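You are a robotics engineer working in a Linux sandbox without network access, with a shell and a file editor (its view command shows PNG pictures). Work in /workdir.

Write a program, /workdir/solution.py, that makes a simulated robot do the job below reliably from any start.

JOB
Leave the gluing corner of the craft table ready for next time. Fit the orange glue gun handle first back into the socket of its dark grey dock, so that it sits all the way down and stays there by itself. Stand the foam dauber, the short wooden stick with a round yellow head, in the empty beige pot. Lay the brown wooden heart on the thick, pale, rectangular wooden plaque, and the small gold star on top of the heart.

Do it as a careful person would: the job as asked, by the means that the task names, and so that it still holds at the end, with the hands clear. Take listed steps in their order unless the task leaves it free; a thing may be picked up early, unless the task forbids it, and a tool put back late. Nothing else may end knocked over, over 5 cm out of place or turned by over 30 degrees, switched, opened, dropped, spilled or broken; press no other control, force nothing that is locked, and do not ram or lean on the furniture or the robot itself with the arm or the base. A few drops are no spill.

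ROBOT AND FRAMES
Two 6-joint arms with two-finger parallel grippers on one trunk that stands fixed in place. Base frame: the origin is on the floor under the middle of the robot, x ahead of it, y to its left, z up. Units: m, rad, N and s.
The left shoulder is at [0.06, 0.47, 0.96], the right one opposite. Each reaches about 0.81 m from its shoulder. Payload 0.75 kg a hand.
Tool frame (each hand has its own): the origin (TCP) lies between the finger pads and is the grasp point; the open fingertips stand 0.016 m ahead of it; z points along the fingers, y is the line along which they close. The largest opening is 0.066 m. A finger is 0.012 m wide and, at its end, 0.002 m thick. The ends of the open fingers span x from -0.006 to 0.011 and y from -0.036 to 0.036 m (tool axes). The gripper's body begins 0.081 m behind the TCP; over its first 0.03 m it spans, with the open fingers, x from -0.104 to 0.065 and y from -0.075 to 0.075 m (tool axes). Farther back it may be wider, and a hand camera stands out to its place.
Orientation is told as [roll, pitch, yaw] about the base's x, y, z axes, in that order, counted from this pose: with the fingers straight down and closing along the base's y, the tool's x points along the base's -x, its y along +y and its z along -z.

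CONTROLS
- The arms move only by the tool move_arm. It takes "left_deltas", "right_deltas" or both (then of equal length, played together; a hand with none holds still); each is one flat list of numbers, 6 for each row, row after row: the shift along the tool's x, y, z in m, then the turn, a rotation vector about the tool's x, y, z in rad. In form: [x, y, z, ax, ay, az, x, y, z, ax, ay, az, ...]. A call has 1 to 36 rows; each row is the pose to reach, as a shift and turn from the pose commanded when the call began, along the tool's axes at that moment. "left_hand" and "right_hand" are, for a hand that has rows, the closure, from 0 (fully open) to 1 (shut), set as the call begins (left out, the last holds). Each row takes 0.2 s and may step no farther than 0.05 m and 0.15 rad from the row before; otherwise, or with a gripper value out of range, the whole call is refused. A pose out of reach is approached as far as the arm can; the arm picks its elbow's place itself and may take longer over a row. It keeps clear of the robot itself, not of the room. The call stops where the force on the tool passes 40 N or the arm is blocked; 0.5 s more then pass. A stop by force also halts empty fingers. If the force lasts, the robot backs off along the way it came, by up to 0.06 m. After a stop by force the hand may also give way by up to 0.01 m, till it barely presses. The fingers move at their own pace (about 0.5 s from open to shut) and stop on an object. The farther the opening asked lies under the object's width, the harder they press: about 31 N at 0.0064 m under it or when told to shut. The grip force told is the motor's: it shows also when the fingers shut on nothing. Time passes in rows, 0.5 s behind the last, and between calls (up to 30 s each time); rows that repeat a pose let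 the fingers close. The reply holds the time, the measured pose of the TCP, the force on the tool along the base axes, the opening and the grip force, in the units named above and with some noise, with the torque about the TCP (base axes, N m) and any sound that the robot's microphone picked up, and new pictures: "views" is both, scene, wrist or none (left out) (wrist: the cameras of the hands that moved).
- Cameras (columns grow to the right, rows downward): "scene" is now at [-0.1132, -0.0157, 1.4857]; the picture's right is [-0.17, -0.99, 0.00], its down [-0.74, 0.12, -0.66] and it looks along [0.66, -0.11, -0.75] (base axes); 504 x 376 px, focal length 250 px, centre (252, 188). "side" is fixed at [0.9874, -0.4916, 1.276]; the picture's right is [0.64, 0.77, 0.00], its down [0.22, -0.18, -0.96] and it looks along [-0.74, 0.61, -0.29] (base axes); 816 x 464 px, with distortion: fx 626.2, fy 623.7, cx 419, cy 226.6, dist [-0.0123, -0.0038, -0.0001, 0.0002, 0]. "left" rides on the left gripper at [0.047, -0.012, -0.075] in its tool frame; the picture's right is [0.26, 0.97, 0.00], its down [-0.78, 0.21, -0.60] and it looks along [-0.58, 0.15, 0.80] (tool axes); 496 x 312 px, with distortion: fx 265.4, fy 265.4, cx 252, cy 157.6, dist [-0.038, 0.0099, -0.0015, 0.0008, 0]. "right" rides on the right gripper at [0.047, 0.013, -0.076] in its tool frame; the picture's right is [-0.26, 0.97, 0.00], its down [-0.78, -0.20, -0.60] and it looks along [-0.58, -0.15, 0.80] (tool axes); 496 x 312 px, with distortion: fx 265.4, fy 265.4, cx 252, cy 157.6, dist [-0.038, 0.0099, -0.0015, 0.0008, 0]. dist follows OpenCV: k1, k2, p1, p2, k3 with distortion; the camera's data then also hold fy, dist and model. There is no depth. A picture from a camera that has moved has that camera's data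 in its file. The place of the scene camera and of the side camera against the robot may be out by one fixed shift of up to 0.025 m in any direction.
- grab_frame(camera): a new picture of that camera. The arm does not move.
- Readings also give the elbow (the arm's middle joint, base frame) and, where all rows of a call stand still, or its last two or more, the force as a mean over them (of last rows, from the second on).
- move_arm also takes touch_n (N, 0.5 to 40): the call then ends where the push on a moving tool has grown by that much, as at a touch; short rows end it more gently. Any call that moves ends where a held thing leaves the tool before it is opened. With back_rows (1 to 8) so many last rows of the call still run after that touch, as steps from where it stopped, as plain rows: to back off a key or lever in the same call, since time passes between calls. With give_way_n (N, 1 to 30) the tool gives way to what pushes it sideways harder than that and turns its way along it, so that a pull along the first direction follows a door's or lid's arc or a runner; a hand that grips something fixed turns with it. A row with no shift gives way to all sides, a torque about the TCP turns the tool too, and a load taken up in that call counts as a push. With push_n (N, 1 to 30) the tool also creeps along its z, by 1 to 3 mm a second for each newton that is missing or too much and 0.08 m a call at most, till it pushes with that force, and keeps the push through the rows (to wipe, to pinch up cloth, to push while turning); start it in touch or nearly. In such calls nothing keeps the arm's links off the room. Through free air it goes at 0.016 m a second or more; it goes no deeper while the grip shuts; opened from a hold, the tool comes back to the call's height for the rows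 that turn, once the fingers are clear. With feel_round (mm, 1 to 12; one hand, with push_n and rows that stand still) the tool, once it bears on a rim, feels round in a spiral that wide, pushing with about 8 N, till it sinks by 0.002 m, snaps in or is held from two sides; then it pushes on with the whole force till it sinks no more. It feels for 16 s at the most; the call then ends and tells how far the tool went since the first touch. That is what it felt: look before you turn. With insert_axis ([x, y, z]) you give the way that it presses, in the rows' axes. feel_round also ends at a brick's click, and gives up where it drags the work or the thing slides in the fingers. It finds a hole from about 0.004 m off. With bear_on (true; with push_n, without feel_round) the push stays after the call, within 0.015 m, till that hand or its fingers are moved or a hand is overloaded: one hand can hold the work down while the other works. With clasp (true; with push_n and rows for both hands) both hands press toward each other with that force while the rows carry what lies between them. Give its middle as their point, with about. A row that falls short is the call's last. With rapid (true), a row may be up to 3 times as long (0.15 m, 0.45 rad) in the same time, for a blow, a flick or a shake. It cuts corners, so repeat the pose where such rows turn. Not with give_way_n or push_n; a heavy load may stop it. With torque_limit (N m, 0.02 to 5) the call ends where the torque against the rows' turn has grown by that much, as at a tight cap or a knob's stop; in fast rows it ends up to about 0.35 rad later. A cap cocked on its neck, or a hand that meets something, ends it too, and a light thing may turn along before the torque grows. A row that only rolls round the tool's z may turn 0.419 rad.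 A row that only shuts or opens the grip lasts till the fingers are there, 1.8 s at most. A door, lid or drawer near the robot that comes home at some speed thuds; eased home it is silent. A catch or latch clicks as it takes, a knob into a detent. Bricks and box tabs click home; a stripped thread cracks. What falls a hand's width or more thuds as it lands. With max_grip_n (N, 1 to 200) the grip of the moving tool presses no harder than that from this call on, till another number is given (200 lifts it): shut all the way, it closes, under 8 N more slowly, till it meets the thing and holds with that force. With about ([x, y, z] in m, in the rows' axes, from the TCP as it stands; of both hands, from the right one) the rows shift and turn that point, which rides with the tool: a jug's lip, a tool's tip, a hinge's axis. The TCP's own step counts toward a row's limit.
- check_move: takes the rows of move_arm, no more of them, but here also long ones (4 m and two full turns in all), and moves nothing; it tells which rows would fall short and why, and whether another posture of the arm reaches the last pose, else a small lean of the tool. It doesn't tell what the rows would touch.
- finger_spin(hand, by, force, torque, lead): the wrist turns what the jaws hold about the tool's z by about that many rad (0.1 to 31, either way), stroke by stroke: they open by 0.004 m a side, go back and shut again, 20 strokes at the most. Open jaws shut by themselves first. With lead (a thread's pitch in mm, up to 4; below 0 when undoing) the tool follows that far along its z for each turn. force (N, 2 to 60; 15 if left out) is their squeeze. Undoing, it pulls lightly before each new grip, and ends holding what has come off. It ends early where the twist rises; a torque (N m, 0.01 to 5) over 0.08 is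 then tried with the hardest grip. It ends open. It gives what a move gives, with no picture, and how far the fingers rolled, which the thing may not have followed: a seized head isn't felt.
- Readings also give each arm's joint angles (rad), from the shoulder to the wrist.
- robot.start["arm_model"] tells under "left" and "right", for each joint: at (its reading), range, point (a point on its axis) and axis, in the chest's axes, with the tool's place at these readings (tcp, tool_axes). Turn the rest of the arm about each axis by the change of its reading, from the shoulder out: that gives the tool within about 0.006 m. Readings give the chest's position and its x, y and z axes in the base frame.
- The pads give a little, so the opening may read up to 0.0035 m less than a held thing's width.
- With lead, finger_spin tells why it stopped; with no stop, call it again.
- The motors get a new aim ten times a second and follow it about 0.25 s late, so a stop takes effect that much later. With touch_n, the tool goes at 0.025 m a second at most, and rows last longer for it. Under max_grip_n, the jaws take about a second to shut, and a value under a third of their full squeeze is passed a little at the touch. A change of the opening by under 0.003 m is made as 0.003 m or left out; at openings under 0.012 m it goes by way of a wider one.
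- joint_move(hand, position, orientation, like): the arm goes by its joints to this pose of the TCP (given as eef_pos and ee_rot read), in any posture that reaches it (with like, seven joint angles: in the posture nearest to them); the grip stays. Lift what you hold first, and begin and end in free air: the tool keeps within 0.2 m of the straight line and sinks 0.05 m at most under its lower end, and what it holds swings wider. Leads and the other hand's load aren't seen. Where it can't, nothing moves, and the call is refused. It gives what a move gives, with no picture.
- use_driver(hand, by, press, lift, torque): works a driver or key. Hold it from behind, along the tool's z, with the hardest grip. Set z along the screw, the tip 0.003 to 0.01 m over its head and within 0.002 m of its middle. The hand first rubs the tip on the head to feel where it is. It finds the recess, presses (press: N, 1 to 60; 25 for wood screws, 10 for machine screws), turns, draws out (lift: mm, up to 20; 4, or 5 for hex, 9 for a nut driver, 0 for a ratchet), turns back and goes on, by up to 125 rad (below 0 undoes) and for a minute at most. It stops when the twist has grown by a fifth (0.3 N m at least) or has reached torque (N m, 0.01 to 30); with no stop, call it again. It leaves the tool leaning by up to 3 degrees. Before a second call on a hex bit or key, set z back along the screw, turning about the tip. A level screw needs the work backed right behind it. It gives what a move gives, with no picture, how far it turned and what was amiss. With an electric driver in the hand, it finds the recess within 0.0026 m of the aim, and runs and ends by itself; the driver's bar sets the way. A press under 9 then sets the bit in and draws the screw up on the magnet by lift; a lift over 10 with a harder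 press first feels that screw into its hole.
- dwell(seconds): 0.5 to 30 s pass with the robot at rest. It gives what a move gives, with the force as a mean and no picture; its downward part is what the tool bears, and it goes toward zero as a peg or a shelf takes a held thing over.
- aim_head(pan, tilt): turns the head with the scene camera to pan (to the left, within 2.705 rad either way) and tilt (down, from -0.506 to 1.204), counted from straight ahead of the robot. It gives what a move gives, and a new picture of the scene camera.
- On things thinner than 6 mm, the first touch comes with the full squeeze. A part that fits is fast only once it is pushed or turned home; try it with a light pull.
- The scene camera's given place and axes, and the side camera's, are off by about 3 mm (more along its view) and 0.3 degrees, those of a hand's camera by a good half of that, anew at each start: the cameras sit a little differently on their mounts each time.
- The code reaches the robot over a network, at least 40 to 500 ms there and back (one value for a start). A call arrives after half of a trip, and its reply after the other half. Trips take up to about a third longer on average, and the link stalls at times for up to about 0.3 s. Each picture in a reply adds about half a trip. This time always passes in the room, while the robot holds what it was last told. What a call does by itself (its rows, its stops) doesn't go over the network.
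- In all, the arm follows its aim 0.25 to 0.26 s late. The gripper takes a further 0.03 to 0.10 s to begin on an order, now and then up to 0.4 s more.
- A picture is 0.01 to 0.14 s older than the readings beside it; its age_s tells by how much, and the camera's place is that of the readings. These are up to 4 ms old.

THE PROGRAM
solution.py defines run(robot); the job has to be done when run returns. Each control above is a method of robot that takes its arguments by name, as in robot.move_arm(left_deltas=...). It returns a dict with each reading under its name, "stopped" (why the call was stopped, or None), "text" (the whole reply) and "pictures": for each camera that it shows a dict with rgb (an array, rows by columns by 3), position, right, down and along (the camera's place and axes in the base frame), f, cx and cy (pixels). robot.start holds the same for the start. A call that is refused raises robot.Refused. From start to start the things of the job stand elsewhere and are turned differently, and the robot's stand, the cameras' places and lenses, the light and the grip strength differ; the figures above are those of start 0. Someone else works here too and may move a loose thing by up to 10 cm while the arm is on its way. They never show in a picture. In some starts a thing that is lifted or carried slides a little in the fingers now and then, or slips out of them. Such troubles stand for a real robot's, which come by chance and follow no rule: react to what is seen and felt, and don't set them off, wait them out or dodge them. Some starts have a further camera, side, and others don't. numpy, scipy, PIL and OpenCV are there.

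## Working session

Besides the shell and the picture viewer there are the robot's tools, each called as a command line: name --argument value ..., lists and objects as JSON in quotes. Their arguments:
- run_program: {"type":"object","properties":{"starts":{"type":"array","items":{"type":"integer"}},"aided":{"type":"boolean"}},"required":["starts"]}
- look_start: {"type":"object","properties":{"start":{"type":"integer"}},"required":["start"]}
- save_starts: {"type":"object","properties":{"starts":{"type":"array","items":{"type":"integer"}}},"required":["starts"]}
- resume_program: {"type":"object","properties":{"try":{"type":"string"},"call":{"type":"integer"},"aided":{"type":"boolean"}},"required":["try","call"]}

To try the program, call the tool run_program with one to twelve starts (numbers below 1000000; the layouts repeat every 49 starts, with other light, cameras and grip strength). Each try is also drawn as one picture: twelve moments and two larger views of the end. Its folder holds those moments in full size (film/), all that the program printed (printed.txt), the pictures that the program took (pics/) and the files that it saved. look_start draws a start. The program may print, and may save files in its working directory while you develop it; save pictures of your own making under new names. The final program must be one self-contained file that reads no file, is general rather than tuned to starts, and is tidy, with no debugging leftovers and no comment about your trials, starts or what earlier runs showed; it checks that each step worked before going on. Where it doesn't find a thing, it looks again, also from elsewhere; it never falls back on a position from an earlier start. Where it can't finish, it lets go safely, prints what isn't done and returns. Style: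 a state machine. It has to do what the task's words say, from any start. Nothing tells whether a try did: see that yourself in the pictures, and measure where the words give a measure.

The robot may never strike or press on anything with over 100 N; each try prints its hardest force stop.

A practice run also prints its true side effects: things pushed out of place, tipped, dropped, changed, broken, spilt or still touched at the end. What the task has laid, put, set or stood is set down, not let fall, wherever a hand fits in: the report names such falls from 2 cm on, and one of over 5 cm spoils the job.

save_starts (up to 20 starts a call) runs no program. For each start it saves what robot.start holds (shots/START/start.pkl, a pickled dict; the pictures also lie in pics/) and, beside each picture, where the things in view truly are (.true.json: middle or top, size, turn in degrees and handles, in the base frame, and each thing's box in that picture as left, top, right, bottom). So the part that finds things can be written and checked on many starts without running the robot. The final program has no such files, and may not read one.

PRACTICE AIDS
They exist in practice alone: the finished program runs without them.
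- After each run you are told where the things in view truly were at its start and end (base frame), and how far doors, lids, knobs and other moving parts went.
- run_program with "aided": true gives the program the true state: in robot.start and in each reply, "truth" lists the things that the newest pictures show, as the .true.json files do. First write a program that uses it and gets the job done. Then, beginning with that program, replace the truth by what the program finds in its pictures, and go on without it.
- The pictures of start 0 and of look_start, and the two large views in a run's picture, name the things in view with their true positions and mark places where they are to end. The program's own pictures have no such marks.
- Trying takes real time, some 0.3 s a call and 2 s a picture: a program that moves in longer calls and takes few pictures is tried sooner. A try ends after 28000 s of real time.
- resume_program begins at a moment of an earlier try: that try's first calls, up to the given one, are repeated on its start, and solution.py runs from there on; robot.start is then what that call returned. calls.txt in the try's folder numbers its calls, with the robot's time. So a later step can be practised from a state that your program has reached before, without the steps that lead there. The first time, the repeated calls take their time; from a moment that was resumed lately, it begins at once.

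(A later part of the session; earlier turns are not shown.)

run_program --starts '[202,203,204,205,206,207,208,209,210,211,212,213]'

```text
start 202: the program ran to its end; ended at 390 s after 169 calls; force stops 0; side effects: none; picture: runs/038_start202/film.png
truly, at the start (base frame, m): glue gun middle [0.57, -0.054, 0.928], turned 180.0 degrees; glue dock top [0.62, 0.1, 0.876], turned -90.0 degrees; foam dauber middle [0.334, 0.087, 0.91], turned -64.0 degrees; stir stick pot middle [0.394, 0.16, 0.9], turned -174.0 degrees; wooden heart middle [0.37, -0.007, 0.865], turned 83.0 degrees; pine plaque middle [0.421, -0.147, 0.867], turned 40.0 degrees; star charm middle [0.511, -0.142, 0.862], turned 155.0 degrees; gold foil seal middle [0.36, 0.27, 0.874], turned 180.0 degrees; gold foil seal middle [0.42, 0.27, 0.874], turned 180.0 degrees; foil seal rack middle [0.42, 0.27, 0.867], turned 180.0 degrees; gold foil seal middle [0.48, 0.27, 0.874], turned 180.0 degrees; glue gun trigger middle [0.57, -0.028, 0.938], turned to -0.0 degrees (shut 0.0, open 15.0); glue gun dock power switch middle [0.56, 0.141, 0.879], slid to 0.0 (shut 0.0, open 0.012); glue gun dock middle [0.58, 0.1, 0.881], turned -90.0 degrees; seal embosser lever middle [0.39, 0.515, 0.993], turned to -0.0 degrees (shut 0.0, open 55.0); seal embosser middle [0.39, 0.47, 0.888], turned 0.0 degrees
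truly, at the end (base frame, m): glue gun middle [0.616, 0.099, 0.944], turned -90.0 degrees; glue dock top [0.62, 0.1, 0.876], turned -90.0 degrees; foam dauber middle [0.394, 0.159, 0.914], turned -70.0 degrees; stir stick pot middle [0.394, 0.16, 0.9], turned -174.0 degrees; wooden heart middle [0.422, -0.147, 0.879], turned 49.0 degrees; pine plaque middle [0.421, -0.147, 0.867], turned 40.0 degrees; star charm middle [0.421, -0.147, 0.886], turned 153.0 degrees; seal embosser lever middle [0.39, 0.515, 0.993], turned to -0.0 degrees (shut 0.0, open 55.0); seal embosser middle [0.39, 0.47, 0.888], turned 0.0 degrees; gold foil seal middle [0.36, 0.27, 0.874], turned 180.0 degrees; gold foil seal middle [0.42, 0.27, 0.874], turned 180.0 degrees; foil seal rack middle [0.42, 0.27, 0.867], turned 180.0 degrees; gold foil seal middle [0.48, 0.27, 0.874], turned 180.0 degrees
truly, parts that move: glue gun trigger turns from 0 (shut) to 15 (open) degrees: -0 at the start, -0 to -0 on the way, -0 at the end; glue gun dock power switch slides from 0 (shut) to 12 (open) mm: 0 at the start, 0 to 0 on the way, 0 at the end; seal embosser lever turns from 0 (shut) to 55 (open) degrees: -0 at the start, -0 to -0 on the way, -0 at the end; roller embosser crank turns from 0 (shut) to 360 (open) degrees: 0 at the start, 0 to 0 on the way, 0 at the end
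The gluing corner is ready.

start 203: the program ran to its end; ended at 535 s after 205 calls; force stops 0; side effects: none; picture: runs/038_start203/film.png
truly, at the start (base frame, m): glue gun middle [0.57, -0.054, 0.928], turned 180.0 degrees; glue dock top [0.62, 0.1, 0.876], turned -90.0 degrees; foam dauber middle [0.385, 0.104, 0.91], turned -28.0 degrees; stir stick pot middle [0.384, 0.183, 0.9], turned 57.0 degrees; wooden heart middle [0.347, 0.027, 0.865], turned 172.0 degrees; pine plaque middle [0.385, -0.114, 0.867], turned -35.0 degrees; star charm middle [0.474, -0.126, 0.862], turned -106.0 degrees; gold foil seal middle [0.36, 0.27, 0.874], turned 180.0 degrees; gold foil seal middle [0.42, 0.27, 0.874], turned 180.0 degrees; foil seal rack middle [0.42, 0.27, 0.867], turned 180.0 degrees; gold foil seal middle [0.48, 0.27, 0.874], turned 180.0 degrees; glue gun dock power switch middle [0.56, 0.141, 0.879], slid to 0.0 (shut 0.0, open 0.012); glue gun trigger middle [0.57, -0.028, 0.938], turned to -0.0 degrees (shut 0.0, open 15.0); glue gun dock middle [0.58, 0.1, 0.881], turned -90.0 degrees; seal embosser lever middle [0.39, 0.515, 0.993], turned to -0.0 degrees (shut 0.0, open 55.0); seal embosser middle [0.39, 0.47, 0.888], turned 0.0 degrees
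truly, at the end (base frame, m): glue gun middle [0.615, 0.098, 0.944], turned -90.0 degrees; glue dock top [0.62, 0.1, 0.876], turned -90.0 degrees; foam dauber middle [0.384, 0.182, 0.914], turned -16.0 degrees; stir stick pot middle [0.384, 0.183, 0.9], turned 57.0 degrees; wooden heart middle [0.387, -0.119, 0.879], turned 126.0 degrees; pine plaque middle [0.385, -0.114, 0.867], turned -35.0 degrees; star charm middle [0.386, -0.121, 0.886], turned -98.0 degrees; seal embosser lever middle [0.39, 0.515, 0.993], turned to -0.0 degrees (shut 0.0, open 55.0); seal embosser middle [0.39, 0.47, 0.888], turned 0.0 degrees; gold foil seal middle [0.36, 0.27, 0.874], turned 180.0 degrees; gold foil seal middle [0.42, 0.27, 0.874], turned 180.0 degrees; foil seal rack middle [0.42, 0.27, 0.867], turned 180.0 degrees; gold foil seal middle [0.48, 0.27, 0.874], turned 180.0 degrees
truly, parts that move: glue gun dock power switch slides from 0 (shut) to 12 (open) mm: 0 at the start, 0 to 0 on the way, 0 at the end; glue gun trigger turns from 0 (shut) to 15 (open) degrees: -0 at the start, -0 to -0 on the way, -0 at the end; seal embosser lever turns from 0 (shut) to 55 (open) degrees: -0 at the start, -0 to -0 on the way, -0 at the end; roller embosser crank turns from 0 (shut) to 360 (open) degrees: 0 at the start, 0 to 0 on the way, 0 at the end
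lower: the gun has caught on the rim
The gluing corner is ready.

start 204: the program ran to its end; ended at 396 s after 177 calls; force stops 0; side effects: none; picture: runs/038_start204/film.png
truly, at the start (base frame, m): glue gun middle [0.57, -0.104, 0.928], turned 180.0 degrees; glue dock top [0.62, 0.05, 0.876], turned -90.0 degrees; foam dauber middle [0.336, 0.061, 0.91], turned 165.0 degrees; stir stick pot middle [0.436, 0.078, 0.9], turned -89.0 degrees; wooden heart middle [0.404, -0.029, 0.865], turned -161.0 degrees; pine plaque middle [0.362, -0.173, 0.867], turned -20.0 degrees; star charm middle [0.47, -0.155, 0.862], turned 93.0 degrees; gold foil seal middle [0.36, 0.22, 0.874], turned 180.0 degrees; gold foil seal middle [0.42, 0.22, 0.874], turned 180.0 degrees; foil seal rack middle [0.42, 0.22, 0.867], turned 180.0 degrees; gold foil seal middle [0.48, 0.22, 0.874], turned 180.0 degrees; glue gun dock power switch middle [0.56, 0.091, 0.879], slid to 0.0 (shut 0.0, open 0.012); glue gun trigger middle [0.57, -0.078, 0.938], turned to -0.0 degrees (shut 0.0, open 15.0); glue gun dock middle [0.58, 0.05, 0.881], turned -90.0 degrees; seal embosser lever middle [0.39, 0.465, 0.993], turned to -0.0 degrees (shut 0.0, open 55.0); seal embosser middle [0.39, 0.42, 0.888], turned 0.0 degrees
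truly, at the end (base frame, m): glue gun middle [0.615, 0.05, 0.944], turned -90.0 degrees; glue dock top [0.62, 0.05, 0.876], turned -90.0 degrees; foam dauber middle [0.437, 0.077, 0.914], turned 172.0 degrees; stir stick pot middle [0.436, 0.078, 0.9], turned -89.0 degrees; wooden heart middle [0.365, -0.177, 0.879], turned 170.0 degrees; pine plaque middle [0.362, -0.173, 0.867], turned -20.0 degrees; star charm middle [0.363, -0.177, 0.886], turned 112.0 degrees; seal embosser lever middle [0.39, 0.465, 0.993], turned to -0.0 degrees (shut 0.0, open 55.0); seal embosser middle [0.39, 0.42, 0.888], turned 0.0 degrees; gold foil seal middle [0.36, 0.22, 0.874], turned 180.0 degrees; gold foil seal middle [0.42, 0.22, 0.874], turned 180.0 degrees; foil seal rack middle [0.42, 0.22, 0.867], turned 180.0 degrees; gold foil seal middle [0.48, 0.22, 0.874], turned 180.0 degrees
truly, parts that move: glue gun dock power switch slides from 0 (shut) to 12 (open) mm: 0 at the start, 0 to 0 on the way, 0 at the end; glue gun trigger turns from 0 (shut) to 15 (open) degrees: -0 at the start, -0 to -0 on the way, -0 at the end; seal embosser lever turns from 0 (shut) to 55 (open) degrees: -0 at the start, -0 to -0 on the way, -0 at the end; roller embosser crank turns from 0 (shut) to 360 (open) degrees: 0 at the start, 0 to 0 on the way, 0 at the end; roller embosser roller turns from 0 (shut) to 360 (open) degrees: -0 at the start, -0 to -0 on the way, -0 at the end
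The gluing corner is ready.

start 205: the program ran to its end; ended at 418 s after 188 calls; force stops 0; side effects: none; picture: runs/038_start205/film.png
truly, at the start (base frame, m): glue gun middle [0.57, -0.053, 0.928], turned -180.0 degrees; glue dock top [0.62, 0.1, 0.876], turned -90.0 degrees; foam dauber middle [0.442, 0.032, 0.91], turned 107.0 degrees; stir stick pot middle [0.364, 0.178, 0.9], turned -32.0 degrees; wooden heart middle [0.354, -0.013, 0.865], turned 99.0 degrees; pine plaque middle [0.395, -0.153, 0.867], turned 7.0 degrees; star charm middle [0.516, -0.143, 0.862], turned 5.0 degrees; gold foil seal middle [0.36, 0.27, 0.874], turned -180.0 degrees; gold foil seal middle [0.42, 0.27, 0.874], turned -180.0 degrees; foil seal rack middle [0.42, 0.27, 0.867], turned -180.0 degrees; gold foil seal middle [0.48, 0.27, 0.874], turned -180.0 degrees; glue gun trigger middle [0.57, -0.027, 0.938], turned to -0.0 degrees (shut 0.0, open 15.0); glue gun dock power switch middle [0.56, 0.141, 0.879], slid to 0.0 (shut 0.0, open 0.012); glue gun dock middle [0.58, 0.1, 0.881], turned -90.0 degrees; seal embosser lever middle [0.39, 0.515, 0.993], turned to -0.0 degrees (shut 0.0, open 55.0)
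truly, at the end (base frame, m): glue gun middle [0.614, 0.098, 0.944], turned -91.0 degrees; glue dock top [0.62, 0.1, 0.876], turned -90.0 degrees; foam dauber middle [0.364, 0.178, 0.914], turned 129.0 degrees; stir stick pot middle [0.364, 0.178, 0.9], turned -32.0 degrees; wooden heart middle [0.396, -0.152, 0.879], turned 86.0 degrees; pine plaque middle [0.395, -0.153, 0.867], turned 7.0 degrees; star charm middle [0.394, -0.15, 0.886], turned 27.0 degrees; seal embosser lever middle [0.39, 0.515, 0.993], turned to -0.0 degrees (shut 0.0, open 55.0); seal embosser middle [0.39, 0.47, 0.888], turned 0.0 degrees; gold foil seal middle [0.36, 0.27, 0.874], turned -180.0 degrees; gold foil seal middle [0.42, 0.27, 0.874], turned -180.0 degrees; foil seal rack middle [0.42, 0.27, 0.867], turned -180.0 degrees; gold foil seal middle [0.48, 0.27, 0.874], turned -180.0 degrees
truly, parts that move: glue gun trigger turns from 0 (shut) to 15 (open) degrees: -0 at the start, -0 to -0 on the way, -0 at the end; glue gun dock power switch slides from 0 (shut) to 12 (open) mm: 0 at the start, 0 to 0 on the way, 0 at the end; seal embosser lever turns from 0 (shut) to 55 (open) degrees: -0 at the start, -0 to -0 on the way, -0 at the end; roller embosser crank turns from 0 (shut) to 360 (open) degrees: 0 at the start, 0 to 0 on the way, 0 at the end
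The gluing corner is ready.

start 206: the program ran to its end; ended at 419 s after 179 calls; force stops 0; side effects: none; picture: runs/038_start206/film.png
truly, at the start (base frame, m): glue gun middle [0.57, -0.053, 0.928], turned -180.0 degrees; glue dock top [0.62, 0.1, 0.876], turned -90.0 degrees; foam dauber middle [0.319, 0.089, 0.91], turned -32.0 degrees; stir stick pot middle [0.344, 0.185, 0.9], turned 86.0 degrees; wooden heart middle [0.425, 0.077, 0.865], turned -84.0 degrees; pine plaque middle [0.374, -0.139, 0.867], turned -61.0 degrees; star charm middle [0.467, -0.106, 0.862], turned 37.0 degrees; gold foil seal middle [0.36, 0.27, 0.874], turned -180.0 degrees; gold foil seal middle [0.42, 0.27, 0.874], turned -180.0 degrees; foil seal rack middle [0.42, 0.27, 0.867], turned -180.0 degrees; gold foil seal middle [0.48, 0.27, 0.874], turned -180.0 degrees; glue gun dock power switch middle [0.56, 0.141, 0.879], slid to 0.0 (shut 0.0, open 0.012); glue gun trigger middle [0.57, -0.027, 0.938], turned to -0.0 degrees (shut 0.0, open 15.0); seal embosser lever middle [0.39, 0.515, 0.993], turned to -0.0 degrees (shut 0.0, open 55.0); glue gun dock middle [0.58, 0.1, 0.881], turned -90.0 degrees; seal embosser middle [0.39, 0.47, 0.888], turned 0.0 degrees
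truly, at the end (base frame, m): glue gun middle [0.614, 0.101, 0.944], turned -90.0 degrees; glue dock top [0.62, 0.1, 0.876], turned -90.0 degrees; foam dauber middle [0.345, 0.187, 0.914], turned -19.0 degrees; stir stick pot middle [0.344, 0.185, 0.9], turned 86.0 degrees; wooden heart middle [0.376, -0.146, 0.879], turned -121.0 degrees; pine plaque middle [0.374, -0.139, 0.867], turned -61.0 degrees; star charm middle [0.378, -0.145, 0.886], turned 30.0 degrees; seal embosser lever middle [0.39, 0.515, 0.993], turned to -0.0 degrees (shut 0.0, open 55.0); seal embosser middle [0.39, 0.47, 0.888], turned 0.0 degrees; gold foil seal middle [0.36, 0.27, 0.874], turned -180.0 degrees; gold foil seal middle [0.42, 0.27, 0.874], turned -180.0 degrees; foil seal rack middle [0.42, 0.27, 0.867], turned -180.0 degrees; gold foil seal middle [0.48, 0.27, 0.874], turned -180.0 degrees
truly, parts that move: glue gun dock power switch slides from 0 (shut) to 12 (open) mm: 0 at the start, 0 to 0 on the way, 0 at the end; glue gun trigger turns from 0 (shut) to 15 (open) degrees: -0 at the start, -0 to -0 on the way, -0 at the end; seal embosser lever turns from 0 (shut) to 55 (open) degrees: -0 at the start, -0 to -0 on the way, -0 at the end; roller embosser crank turns from 0 (shut) to 360 (open) degrees: 0 at the start, 0 to 0 on the way, 0 at the end
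The gluing corner is ready.

start 207: the program ran to its end; ended at 398 s after 174 calls; force stops 0; side effects: none; picture: runs/038_start207/film.png
truly, at the start (base frame, m): glue gun middle [0.57, -0.054, 0.928], turned 180.0 degrees; glue dock top [0.62, 0.1, 0.876], turned -90.0 degrees; foam dauber middle [0.35, 0.096, 0.91], turned -156.0 degrees; stir stick pot middle [0.389, 0.179, 0.9], turned -25.0 degrees; wooden heart middle [0.5, -0.06, 0.865], turned -87.0 degrees; pine plaque middle [0.38, -0.145, 0.867], turned 78.0 degrees; star charm middle [0.585, -0.182, 0.862], turned -31.0 degrees; gold foil seal middle [0.36, 0.27, 0.874], turned 180.0 degrees; gold foil seal middle [0.42, 0.27, 0.874], turned 180.0 degrees; foil seal rack middle [0.42, 0.27, 0.867], turned 180.0 degrees; gold foil seal middle [0.48, 0.27, 0.874], turned 180.0 degrees; glue gun trigger middle [0.57, -0.028, 0.938], turned to -0.0 degrees (shut 0.0, open 15.0); glue gun dock power switch middle [0.56, 0.141, 0.879], slid to 0.0 (shut 0.0, open 0.012); glue gun dock middle [0.58, 0.1, 0.881], turned -90.0 degrees; seal embosser lever middle [0.39, 0.515, 0.993], turned to -0.0 degrees (shut 0.0, open 55.0)
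truly, at the end (base frame, m): glue gun middle [0.615, 0.099, 0.944], turned -90.0 degrees; glue dock top [0.62, 0.1, 0.876], turned -90.0 degrees; foam dauber middle [0.389, 0.178, 0.914], turned -151.0 degrees; stir stick pot middle [0.389, 0.179, 0.9], turned -25.0 degrees; wooden heart middle [0.381, -0.144, 0.879], turned -92.0 degrees; pine plaque middle [0.38, -0.145, 0.867], turned 78.0 degrees; star charm middle [0.382, -0.146, 0.886], turned -15.0 degrees; seal embosser lever middle [0.39, 0.515, 0.993], turned to -0.0 degrees (shut 0.0, open 55.0); seal embosser middle [0.39, 0.47, 0.888], turned 0.0 degrees; gold foil seal middle [0.36, 0.27, 0.874], turned 180.0 degrees; gold foil seal middle [0.42, 0.27, 0.874], turned 180.0 degrees; foil seal rack middle [0.42, 0.27, 0.867], turned 180.0 degrees; gold foil seal middle [0.48, 0.27, 0.874], turned 180.0 degrees
truly, parts that move: glue gun trigger turns from 0 (shut) to 15 (open) degrees: -0 at the start, -0 to -0 on the way, -0 at the end; glue gun dock power switch slides from 0 (shut) to 12 (open) mm: 0 at the start, 0 to 0 on the way, 0 at the end; seal embosser lever turns from 0 (shut) to 55 (open) degrees: -0 at the start, -0 to -0 on the way, -0 at the end; roller embosser crank turns from 0 (shut) to 360 (open) degrees: 0 at the start, 0 to 0 on the way, 0 at the end
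The gluing corner is ready.

start 208: the program ran to its end; ended at 385 s after 174 calls; force stops 0; side effects: none; picture: runs/038_start208/film.png
truly, at the start (base frame, m): glue gun middle [0.507, -0.229, 0.928], turned 135.0 degrees; glue dock top [0.651, -0.156, 0.876], turned -135.0 degrees; foam dauber middle [0.536, -0.014, 0.91], turned 135.0 degrees; stir stick pot middle [0.53, 0.091, 0.9], turned -27.0 degrees; wooden heart middle [0.431, -0.039, 0.865], turned -22.0 degrees; pine plaque middle [0.308, -0.14, 0.867], turned -126.0 degrees; star charm middle [0.415, -0.216, 0.862], turned -170.0 degrees; glue gun trigger middle [0.525, -0.21, 0.938], turned to -0.0 degrees (shut 0.0, open 15.0); gold foil seal middle [0.587, 0.148, 0.874], turned 135.0 degrees; glue gun dock middle [0.622, -0.127, 0.881], turned -135.0 degrees; gold foil seal middle [0.629, 0.106, 0.874], turned 135.0 degrees; foil seal rack middle [0.629, 0.106, 0.867], turned 135.0 degrees; glue gun dock power switch middle [0.637, -0.084, 0.879], slid to 0.0 (shut 0.0, open 0.012)
truly, at the end (base frame, m): glue gun middle [0.646, -0.148, 0.944], turned -134.0 degrees; glue dock top [0.651, -0.156, 0.876], turned -135.0 degrees; foam dauber middle [0.532, 0.093, 0.914], turned 145.0 degrees; stir stick pot middle [0.53, 0.091, 0.9], turned -26.0 degrees; wooden heart middle [0.311, -0.145, 0.879], turned -16.0 degrees; pine plaque middle [0.309, -0.141, 0.867], turned -126.0 degrees; star charm middle [0.31, -0.145, 0.886], turned -150.0 degrees
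truly, parts that move: glue gun trigger turns from 0 (shut) to 15 (open) degrees: -0 at the start, -0 to -0 on the way, -0 at the end; glue gun dock power switch slides from 0 (shut) to 12 (open) mm: 0 at the start, 0 to 0 on the way, 0 at the end; seal embosser lever turns from 0 (shut) to 55 (open) degrees: -0 at the start, -0 to -0 on the way, -0 at the end
The gluing corner is ready.

start 209: the program ran to its end; ended at 683 s after 281 calls; force stops 0; side effects: none; picture: runs/038_start209/film.png
truly, at the start (base frame, m): glue gun middle [0.507, -0.229, 0.928], turned 135.0 degrees; glue dock top [0.651, -0.156, 0.876], turned -135.0 degrees; foam dauber middle [0.504, -0.042, 0.91], turned 27.0 degrees; stir stick pot middle [0.513, 0.077, 0.9], turned 170.0 degrees; wooden heart middle [0.414, 0.006, 0.865], turned -86.0 degrees; pine plaque middle [0.325, -0.137, 0.867], turned 35.0 degrees; star charm middle [0.433, -0.194, 0.862], turned 140.0 degrees; glue gun trigger middle [0.525, -0.21, 0.938], turned to -0.0 degrees (shut 0.0, open 15.0); gold foil seal middle [0.587, 0.148, 0.874], turned 135.0 degrees; glue gun dock middle [0.622, -0.127, 0.881], turned -135.0 degrees; gold foil seal middle [0.629, 0.106, 0.874], turned 135.0 degrees; glue gun dock power switch middle [0.637, -0.084, 0.879], slid to 0.0 (shut 0.0, open 0.012); foil seal rack middle [0.629, 0.106, 0.867], turned 135.0 degrees
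truly, at the end (base frame, m): glue gun middle [0.648, -0.151, 0.944], turned -134.0 degrees; glue dock top [0.651, -0.156, 0.876], turned -135.0 degrees; foam dauber middle [0.514, 0.076, 0.914], turned 69.0 degrees; stir stick pot middle [0.513, 0.077, 0.9], turned 170.0 degrees; wooden heart middle [0.328, -0.137, 0.879], turned -85.0 degrees; pine plaque middle [0.325, -0.137, 0.867], turned 35.0 degrees; star charm middle [0.328, -0.137, 0.886], turned 161.0 degrees
truly, parts that move: glue gun trigger turns from 0 (shut) to 15 (open) degrees: -0 at the start, -0 to -0 on the way, -0 at the end; glue gun dock power switch slides from 0 (shut) to 12 (open) mm: 0 at the start, 0 to 0 on the way, 0 at the end; seal embosser lever turns from 0 (shut) to 55 (open) degrees: -0 at the start, -0 to -0 on the way, -0 at the end
carry: the right arm was stopped: stopped in row 12 (right hand): the held thing left the tool; the commanded pose is now the measured one
grip: the right arm was stopped: stopped in row 11 (right hand): the held thing left the tool; the commanded pose is now the measured one
The gluing corner is ready.

start 210: the program ran to its end; ended at 416 s after 183 calls; force stops 0; side effects: none; picture: runs/038_start210/film.png
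truly, at the start (base frame, m): glue gun middle [0.57, -0.054, 0.928], turned 180.0 degrees; glue dock top [0.62, 0.1, 0.876], turned -90.0 degrees; foam dauber middle [0.44, 0.179, 0.91], turned 142.0 degrees; stir stick pot middle [0.337, 0.159, 0.9], turned -159.0 degrees; wooden heart middle [0.386, 0.012, 0.865], turned -78.0 degrees; pine plaque middle [0.344, -0.113, 0.867], turned 10.0 degrees; star charm middle [0.633, -0.16, 0.862], turned 68.0 degrees; gold foil seal middle [0.36, 0.27, 0.874], turned 180.0 degrees; gold foil seal middle [0.42, 0.27, 0.874], turned 180.0 degrees; foil seal rack middle [0.42, 0.27, 0.867], turned 180.0 degrees; gold foil seal middle [0.48, 0.27, 0.874], turned 180.0 degrees; glue gun dock power switch middle [0.56, 0.141, 0.879], slid to 0.0 (shut 0.0, open 0.012); glue gun trigger middle [0.57, -0.028, 0.938], turned to -0.0 degrees (shut 0.0, open 15.0); glue gun dock middle [0.58, 0.1, 0.881], turned -90.0 degrees; seal embosser lever middle [0.39, 0.515, 0.993], turned to -0.0 degrees (shut 0.0, open 55.0); seal embosser middle [0.39, 0.47, 0.888], turned 0.0 degrees
truly, at the end (base frame, m): glue gun middle [0.612, 0.098, 0.944], turned -90.0 degrees; glue dock top [0.62, 0.1, 0.876], turned -90.0 degrees; foam dauber middle [0.336, 0.159, 0.914], turned 117.0 degrees; stir stick pot middle [0.337, 0.159, 0.9], turned -159.0 degrees; wooden heart middle [0.349, -0.112, 0.879], turned -80.0 degrees; pine plaque middle [0.344, -0.113, 0.867], turned 10.0 degrees; star charm middle [0.349, -0.11, 0.886], turned 103.0 degrees; seal embosser lever middle [0.39, 0.515, 0.993], turned to -0.0 degrees (shut 0.0, open 55.0); seal embosser middle [0.39, 0.47, 0.888], turned 0.0 degrees; gold foil seal middle [0.36, 0.27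, 0.874], turned 180.0 degrees; gold foil seal middle [0.42, 0.27, 0.874], turned 180.0 degrees; foil seal rack middle [0.42, 0.27, 0.867], turned 180.0 degrees; gold foil seal middle [0.48, 0.27, 0.874], turned 180.0 degrees
truly, parts that move: glue gun dock power switch slides from 0 (shut) to 12 (open) mm: 0 at the start, 0 to 0 on the way, 0 at the end; glue gun trigger turns from 0 (shut) to 15 (open) degrees: -0 at the start, -0 to -0 on the way, -0 at the end; seal embosser lever turns from 0 (shut) to 55 (open) degrees: -0 at the start, -0 to -0 on the way, -0 at the end; roller embosser crank turns from 0 (shut) to 360 (open) degrees: 0 at the start, 0 to 0 on the way, 0 at the end
grip: the fingers have shut to 0.019 m, which does not fit the star
The gluing corner is ready.

start 211: the program ran to its end; ended at 436 s after 175 calls; force stops 0; side effects: none; picture: runs/038_start211/film.png
truly, at the start (base frame, m): glue gun middle [0.57, -0.053, 0.928], turned -180.0 degrees; glue dock top [0.62, 0.1, 0.876], turned -90.0 degrees; foam dauber middle [0.318, 0.138, 0.91], turned 5.0 degrees; stir stick pot middle [0.383, 0.148, 0.9], turned 1.0 degrees; wooden heart middle [0.346, 0.053, 0.865], turned -20.0 degrees; pine plaque middle [0.405, -0.125, 0.867], turned -51.0 degrees; star charm middle [0.515, -0.052, 0.862], turned -51.0 degrees; gold foil seal middle [0.36, 0.27, 0.874], turned -180.0 degrees; gold foil seal middle [0.42, 0.27, 0.874], turned -180.0 degrees; foil seal rack middle [0.42, 0.27, 0.867], turned -180.0 degrees; gold foil seal middle [0.48, 0.27, 0.874], turned -180.0 degrees; glue gun dock power switch middle [0.56, 0.141, 0.879], slid to 0.0 (shut 0.0, open 0.012); seal embosser lever middle [0.39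, 0.515, 0.993], turned to -0.0 degrees (shut 0.0, open 55.0); glue gun trigger middle [0.57, -0.027, 0.938], turned to -0.0 degrees (shut 0.0, open 15.0); glue gun dock middle [0.58, 0.1, 0.881], turned -90.0 degrees; seal embosser middle [0.39, 0.47, 0.888], turned 0.0 degrees
truly, at the end (base frame, m): glue gun middle [0.615, 0.102, 0.944], turned -91.0 degrees; glue dock top [0.62, 0.1, 0.876], turned -90.0 degrees; foam dauber middle [0.382, 0.148, 0.914], turned 6.0 degrees; stir stick pot middle [0.383, 0.148, 0.9], turned 1.0 degrees; wooden heart middle [0.406, -0.127, 0.879], turned -30.0 degrees; pine plaque middle [0.405, -0.125, 0.867], turned -51.0 degrees; star charm middle [0.406, -0.127, 0.886], turned -51.0 degrees; seal embosser lever middle [0.39, 0.515, 0.993], turned to -0.0 degrees (shut 0.0, open 55.0); seal embosser middle [0.39, 0.47, 0.888], turned 0.0 degrees; gold foil seal middle [0.36, 0.27, 0.874], turned -180.0 degrees; gold foil seal middle [0.42, 0.27, 0.874], turned -180.0 degrees; foil seal rack middle [0.42, 0.27, 0.867], turned -180.0 degrees; gold foil seal middle [0.48, 0.27, 0.874], turned -180.0 degrees
truly, parts that move: glue gun dock power switch slides from 0 (shut) to 12 (open) mm: 0 at the start, 0 to 0 on the way, 0 at the end; seal embosser lever turns from 0 (shut) to 55 (open) degrees: -0 at the start, -0 to -0 on the way, -0 at the end; glue gun trigger turns from 0 (shut) to 15 (open) degrees: -0 at the start, -0 to -0 on the way, -0 at the end; roller embosser crank turns from 0 (shut) to 360 (open) degrees: 0 at the start, 0 to 0 on the way, 0 at the end
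The gluing corner is ready.

start 212: the program ran to its end; ended at 443 s after 193 calls; force stops 0; side effects: none; picture: runs/038_start212/film.png
truly, at the start (base frame, m): glue gun middle [0.57, -0.053, 0.928], turned -180.0 degrees; glue dock top [0.62, 0.1, 0.876], turned -90.0 degrees; foam dauber middle [0.471, 0.0, 0.91], turned -114.0 degrees; stir stick pot middle [0.367, 0.129, 0.9], turned -130.0 degrees; wooden heart middle [0.374, 0.023, 0.865], turned -177.0 degrees; pine plaque middle [0.416, -0.154, 0.867], turned 99.0 degrees; star charm middle [0.489, -0.096, 0.862], turned -24.0 degrees; gold foil seal middle [0.36, 0.27, 0.874], turned -180.0 degrees; gold foil seal middle [0.42, 0.27, 0.874], turned -180.0 degrees; foil seal rack middle [0.42, 0.27, 0.867], turned -180.0 degrees; gold foil seal middle [0.48, 0.27, 0.874], turned -180.0 degrees; glue gun dock power switch middle [0.56, 0.141, 0.879], slid to 0.0 (shut 0.0, open 0.012); glue gun trigger middle [0.57, -0.027, 0.938], turned to -0.0 degrees (shut 0.0, open 15.0); glue gun dock middle [0.58, 0.1, 0.881], turned -90.0 degrees; seal embosser lever middle [0.39, 0.515, 0.993], turned to -0.0 degrees (shut 0.0, open 55.0); seal embosser middle [0.39, 0.47, 0.888], turned 0.0 degrees
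truly, at the end (base frame, m): glue gun middle [0.611, 0.097, 0.944], turned -90.0 degrees; glue dock top [0.62, 0.1, 0.876], turned -90.0 degrees; foam dauber middle [0.366, 0.129, 0.914], turned -95.0 degrees; stir stick pot middle [0.367, 0.129, 0.9], turned -130.0 degrees; wooden heart middle [0.419, -0.15, 0.879], turned 167.0 degrees; pine plaque middle [0.419, -0.15, 0.867], turned 97.0 degrees; star charm middle [0.418, -0.152, 0.886], turned -26.0 degrees; seal embosser lever middle [0.39, 0.515, 0.993], turned to -0.0 degrees (shut 0.0, open 55.0); seal embosser middle [0.39, 0.47, 0.888], turned 0.0 degrees; gold foil seal middle [0.36, 0.27, 0.874], turned -180.0 degrees; gold foil seal middle [0.42, 0.27, 0.874], turned -180.0 degrees; foil seal rack middle [0.42, 0.27, 0.867], turned -180.0 degrees; gold foil seal middle [0.48, 0.27, 0.874], turned -180.0 degrees
truly, parts that move: glue gun dock power switch slides from 0 (shut) to 12 (open) mm: 0 at the start, 0 to 0 on the way, 0 at the end; glue gun trigger turns from 0 (shut) to 15 (open) degrees: -0 at the start, -0 to -0 on the way, -0 at the end; seal embosser lever turns from 0 (shut) to 55 (open) degrees: -0 at the start, -0 to -0 on the way, -0 at the end; roller embosser crank turns from 0 (shut) to 360 (open) degrees: 0 at the start, 0 to 0 on the way, 0 at the end
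grip: the right arm was stopped: stopped in row 11 (right hand): the held thing left the tool; the commanded pose is now the measured one
The gluing corner is ready.

start 213: the program ran to its end; ended at 386 s after 170 calls; force stops 0; side effects: none; picture: runs/038_start213/film.png
truly, at the start (base frame, m): glue gun middle [0.57, -0.004, 0.928], turned 180.0 degrees; glue dock top [0.62, 0.15, 0.876], turned -90.0 degrees; foam dauber middle [0.317, 0.208, 0.91], turned -169.0 degrees; stir stick pot middle [0.396, 0.174, 0.9], turned -89.0 degrees; wooden heart middle [0.396, 0.055, 0.865], turned 9.0 degrees; pine plaque middle [0.396, -0.11, 0.867], turned -91.0 degrees; star charm middle [0.478, -0.055, 0.862], turned -80.0 degrees; gold foil seal middle [0.36, 0.32, 0.874], turned 180.0 degrees; gold foil seal middle [0.42, 0.32, 0.874], turned 180.0 degrees; foil seal rack middle [0.42, 0.32, 0.867], turned 180.0 degrees; gold foil seal middle [0.48, 0.32, 0.874], turned 180.0 degrees; glue gun dock power switch middle [0.56, 0.191, 0.879], slid to 0.0 (shut 0.0, open 0.012); glue gun trigger middle [0.57, 0.022, 0.938], turned to -0.0 degrees (shut 0.0, open 15.0); glue gun dock middle [0.58, 0.15, 0.881], turned -90.0 degrees; seal embosser lever middle [0.39, 0.565, 0.993], turned to -0.0 degrees (shut 0.0, open 55.0); greeting card middle [0.637, 0.285, 0.874], turned 180.0 degrees
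truly, at the end (base frame, m): glue gun middle [0.612, 0.148, 0.944], turned -90.0 degrees; glue dock top [0.62, 0.15, 0.876], turned -90.0 degrees; foam dauber middle [0.397, 0.174, 0.914], turned -153.0 degrees; stir stick pot middle [0.396, 0.174, 0.9], turned -89.0 degrees; wooden heart middle [0.397, -0.11, 0.879], turned 18.0 degrees; pine plaque middle [0.396, -0.11, 0.867], turned -91.0 degrees; star charm middle [0.397, -0.11, 0.886], turned -85.0 degrees; seal embosser lever middle [0.39, 0.565, 0.993], turned to -0.0 degrees (shut 0.0, open 55.0); seal embosser middle [0.39, 0.52, 0.888], turned 0.0 degrees; gold foil seal middle [0.36, 0.32, 0.874], turned 180.0 degrees; gold foil seal middle [0.42, 0.32, 0.874], turned 180.0 degrees; foil seal rack middle [0.42, 0.32, 0.867], turned 180.0 degrees; gold foil seal middle [0.48, 0.32, 0.874], turned 180.0 degrees
truly, parts that move: glue gun dock power switch slides from 0 (shut) to 12 (open) mm: 0 at the start, 0 to 0 on the way, 0 at the end; glue gun trigger turns from 0 (shut) to 15 (open) degrees: -0 at the start, -0 to -0 on the way, -0 at the end; seal embosser lever turns from 0 (shut) to 55 (open) degrees: -0 at the start, -0 to -0 on the way, -0 at the end; roller embosser crank turns from 0 (shut) to 360 (open) degrees: 0 at the start, 0 to 0 on the way, 0 at the end
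The gluing corner is ready.
```

```bash
cd /workdir; cmp solution.py /tmp/final_b.py && echo "solution.py is the final build"; for r in runs/036_* runs/038_*; do cmp -s $r/solution.py solution.py || echo "differs $r"; done; for r in runs/036_* runs/038_*; do echo "$r: $(grep -c 'left the tool\|slipped out' $r/printed.txt) slips, $(grep -c 'caught on the rim' $r/printed.txt) rim, $(grep -c 'does not fit' $r/printed.txt) misgrip"; done | grep -v ": 0 slips, 0 rim, 0 misgrip"
cat > dev/ends.py <<'E'
# the last hand picture of the finished stack and the last scene picture, for each try of a run
import sys,glob,cv2,numpy as np
ims=[]
for d in sorted(sum((glob.glob('/workdir/runs/%s_*'%r) for r in sys.argv[1:]),[])):
    fs=sorted(glob.glob(d+'/pics/*.png')); hand=[f for f in fs if 'left' in f or 'right' in f][-2]; sc=[f for f in fs if 'scene' in f][-1]
    a=cv2.resize(cv2.imread(hand),(300,189),interpolation=cv2.INTER_AREA); b=cv2.resize(cv2.imread(sc)[95:255,150:400],(295,189),interpolation=cv2.INTER_CUBIC)
    im=np.hstack([a,b]); cv2.putText(im,d[-3:],(4,16),0,.55,(0,255,0),2); ims.append(im)
while len(ims)%3: ims.append(0*ims[0])
cv2.imwrite('/tmp/m.png',np.vstack([np.hstack(ims[i:i+3]) for i in range(0,len(ims),3)]))
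E
python dev/ends.py 038
```

```text
solution.py is the final build
runs/036_start190: 3 slips, 0 rim, 0 misgrip
runs/036_start192: 1 slips, 0 rim, 0 misgrip
runs/036_start200: 1 slips, 1 rim, 0 misgrip
runs/038_start203: 0 slips, 1 rim, 0 misgrip
runs/038_start209: 2 slips, 0 rim, 0 misgrip
runs/038_start210: 0 slips, 0 rim, 1 misgrip
runs/038_start212: 1 slips, 0 rim, 0 misgrip
```

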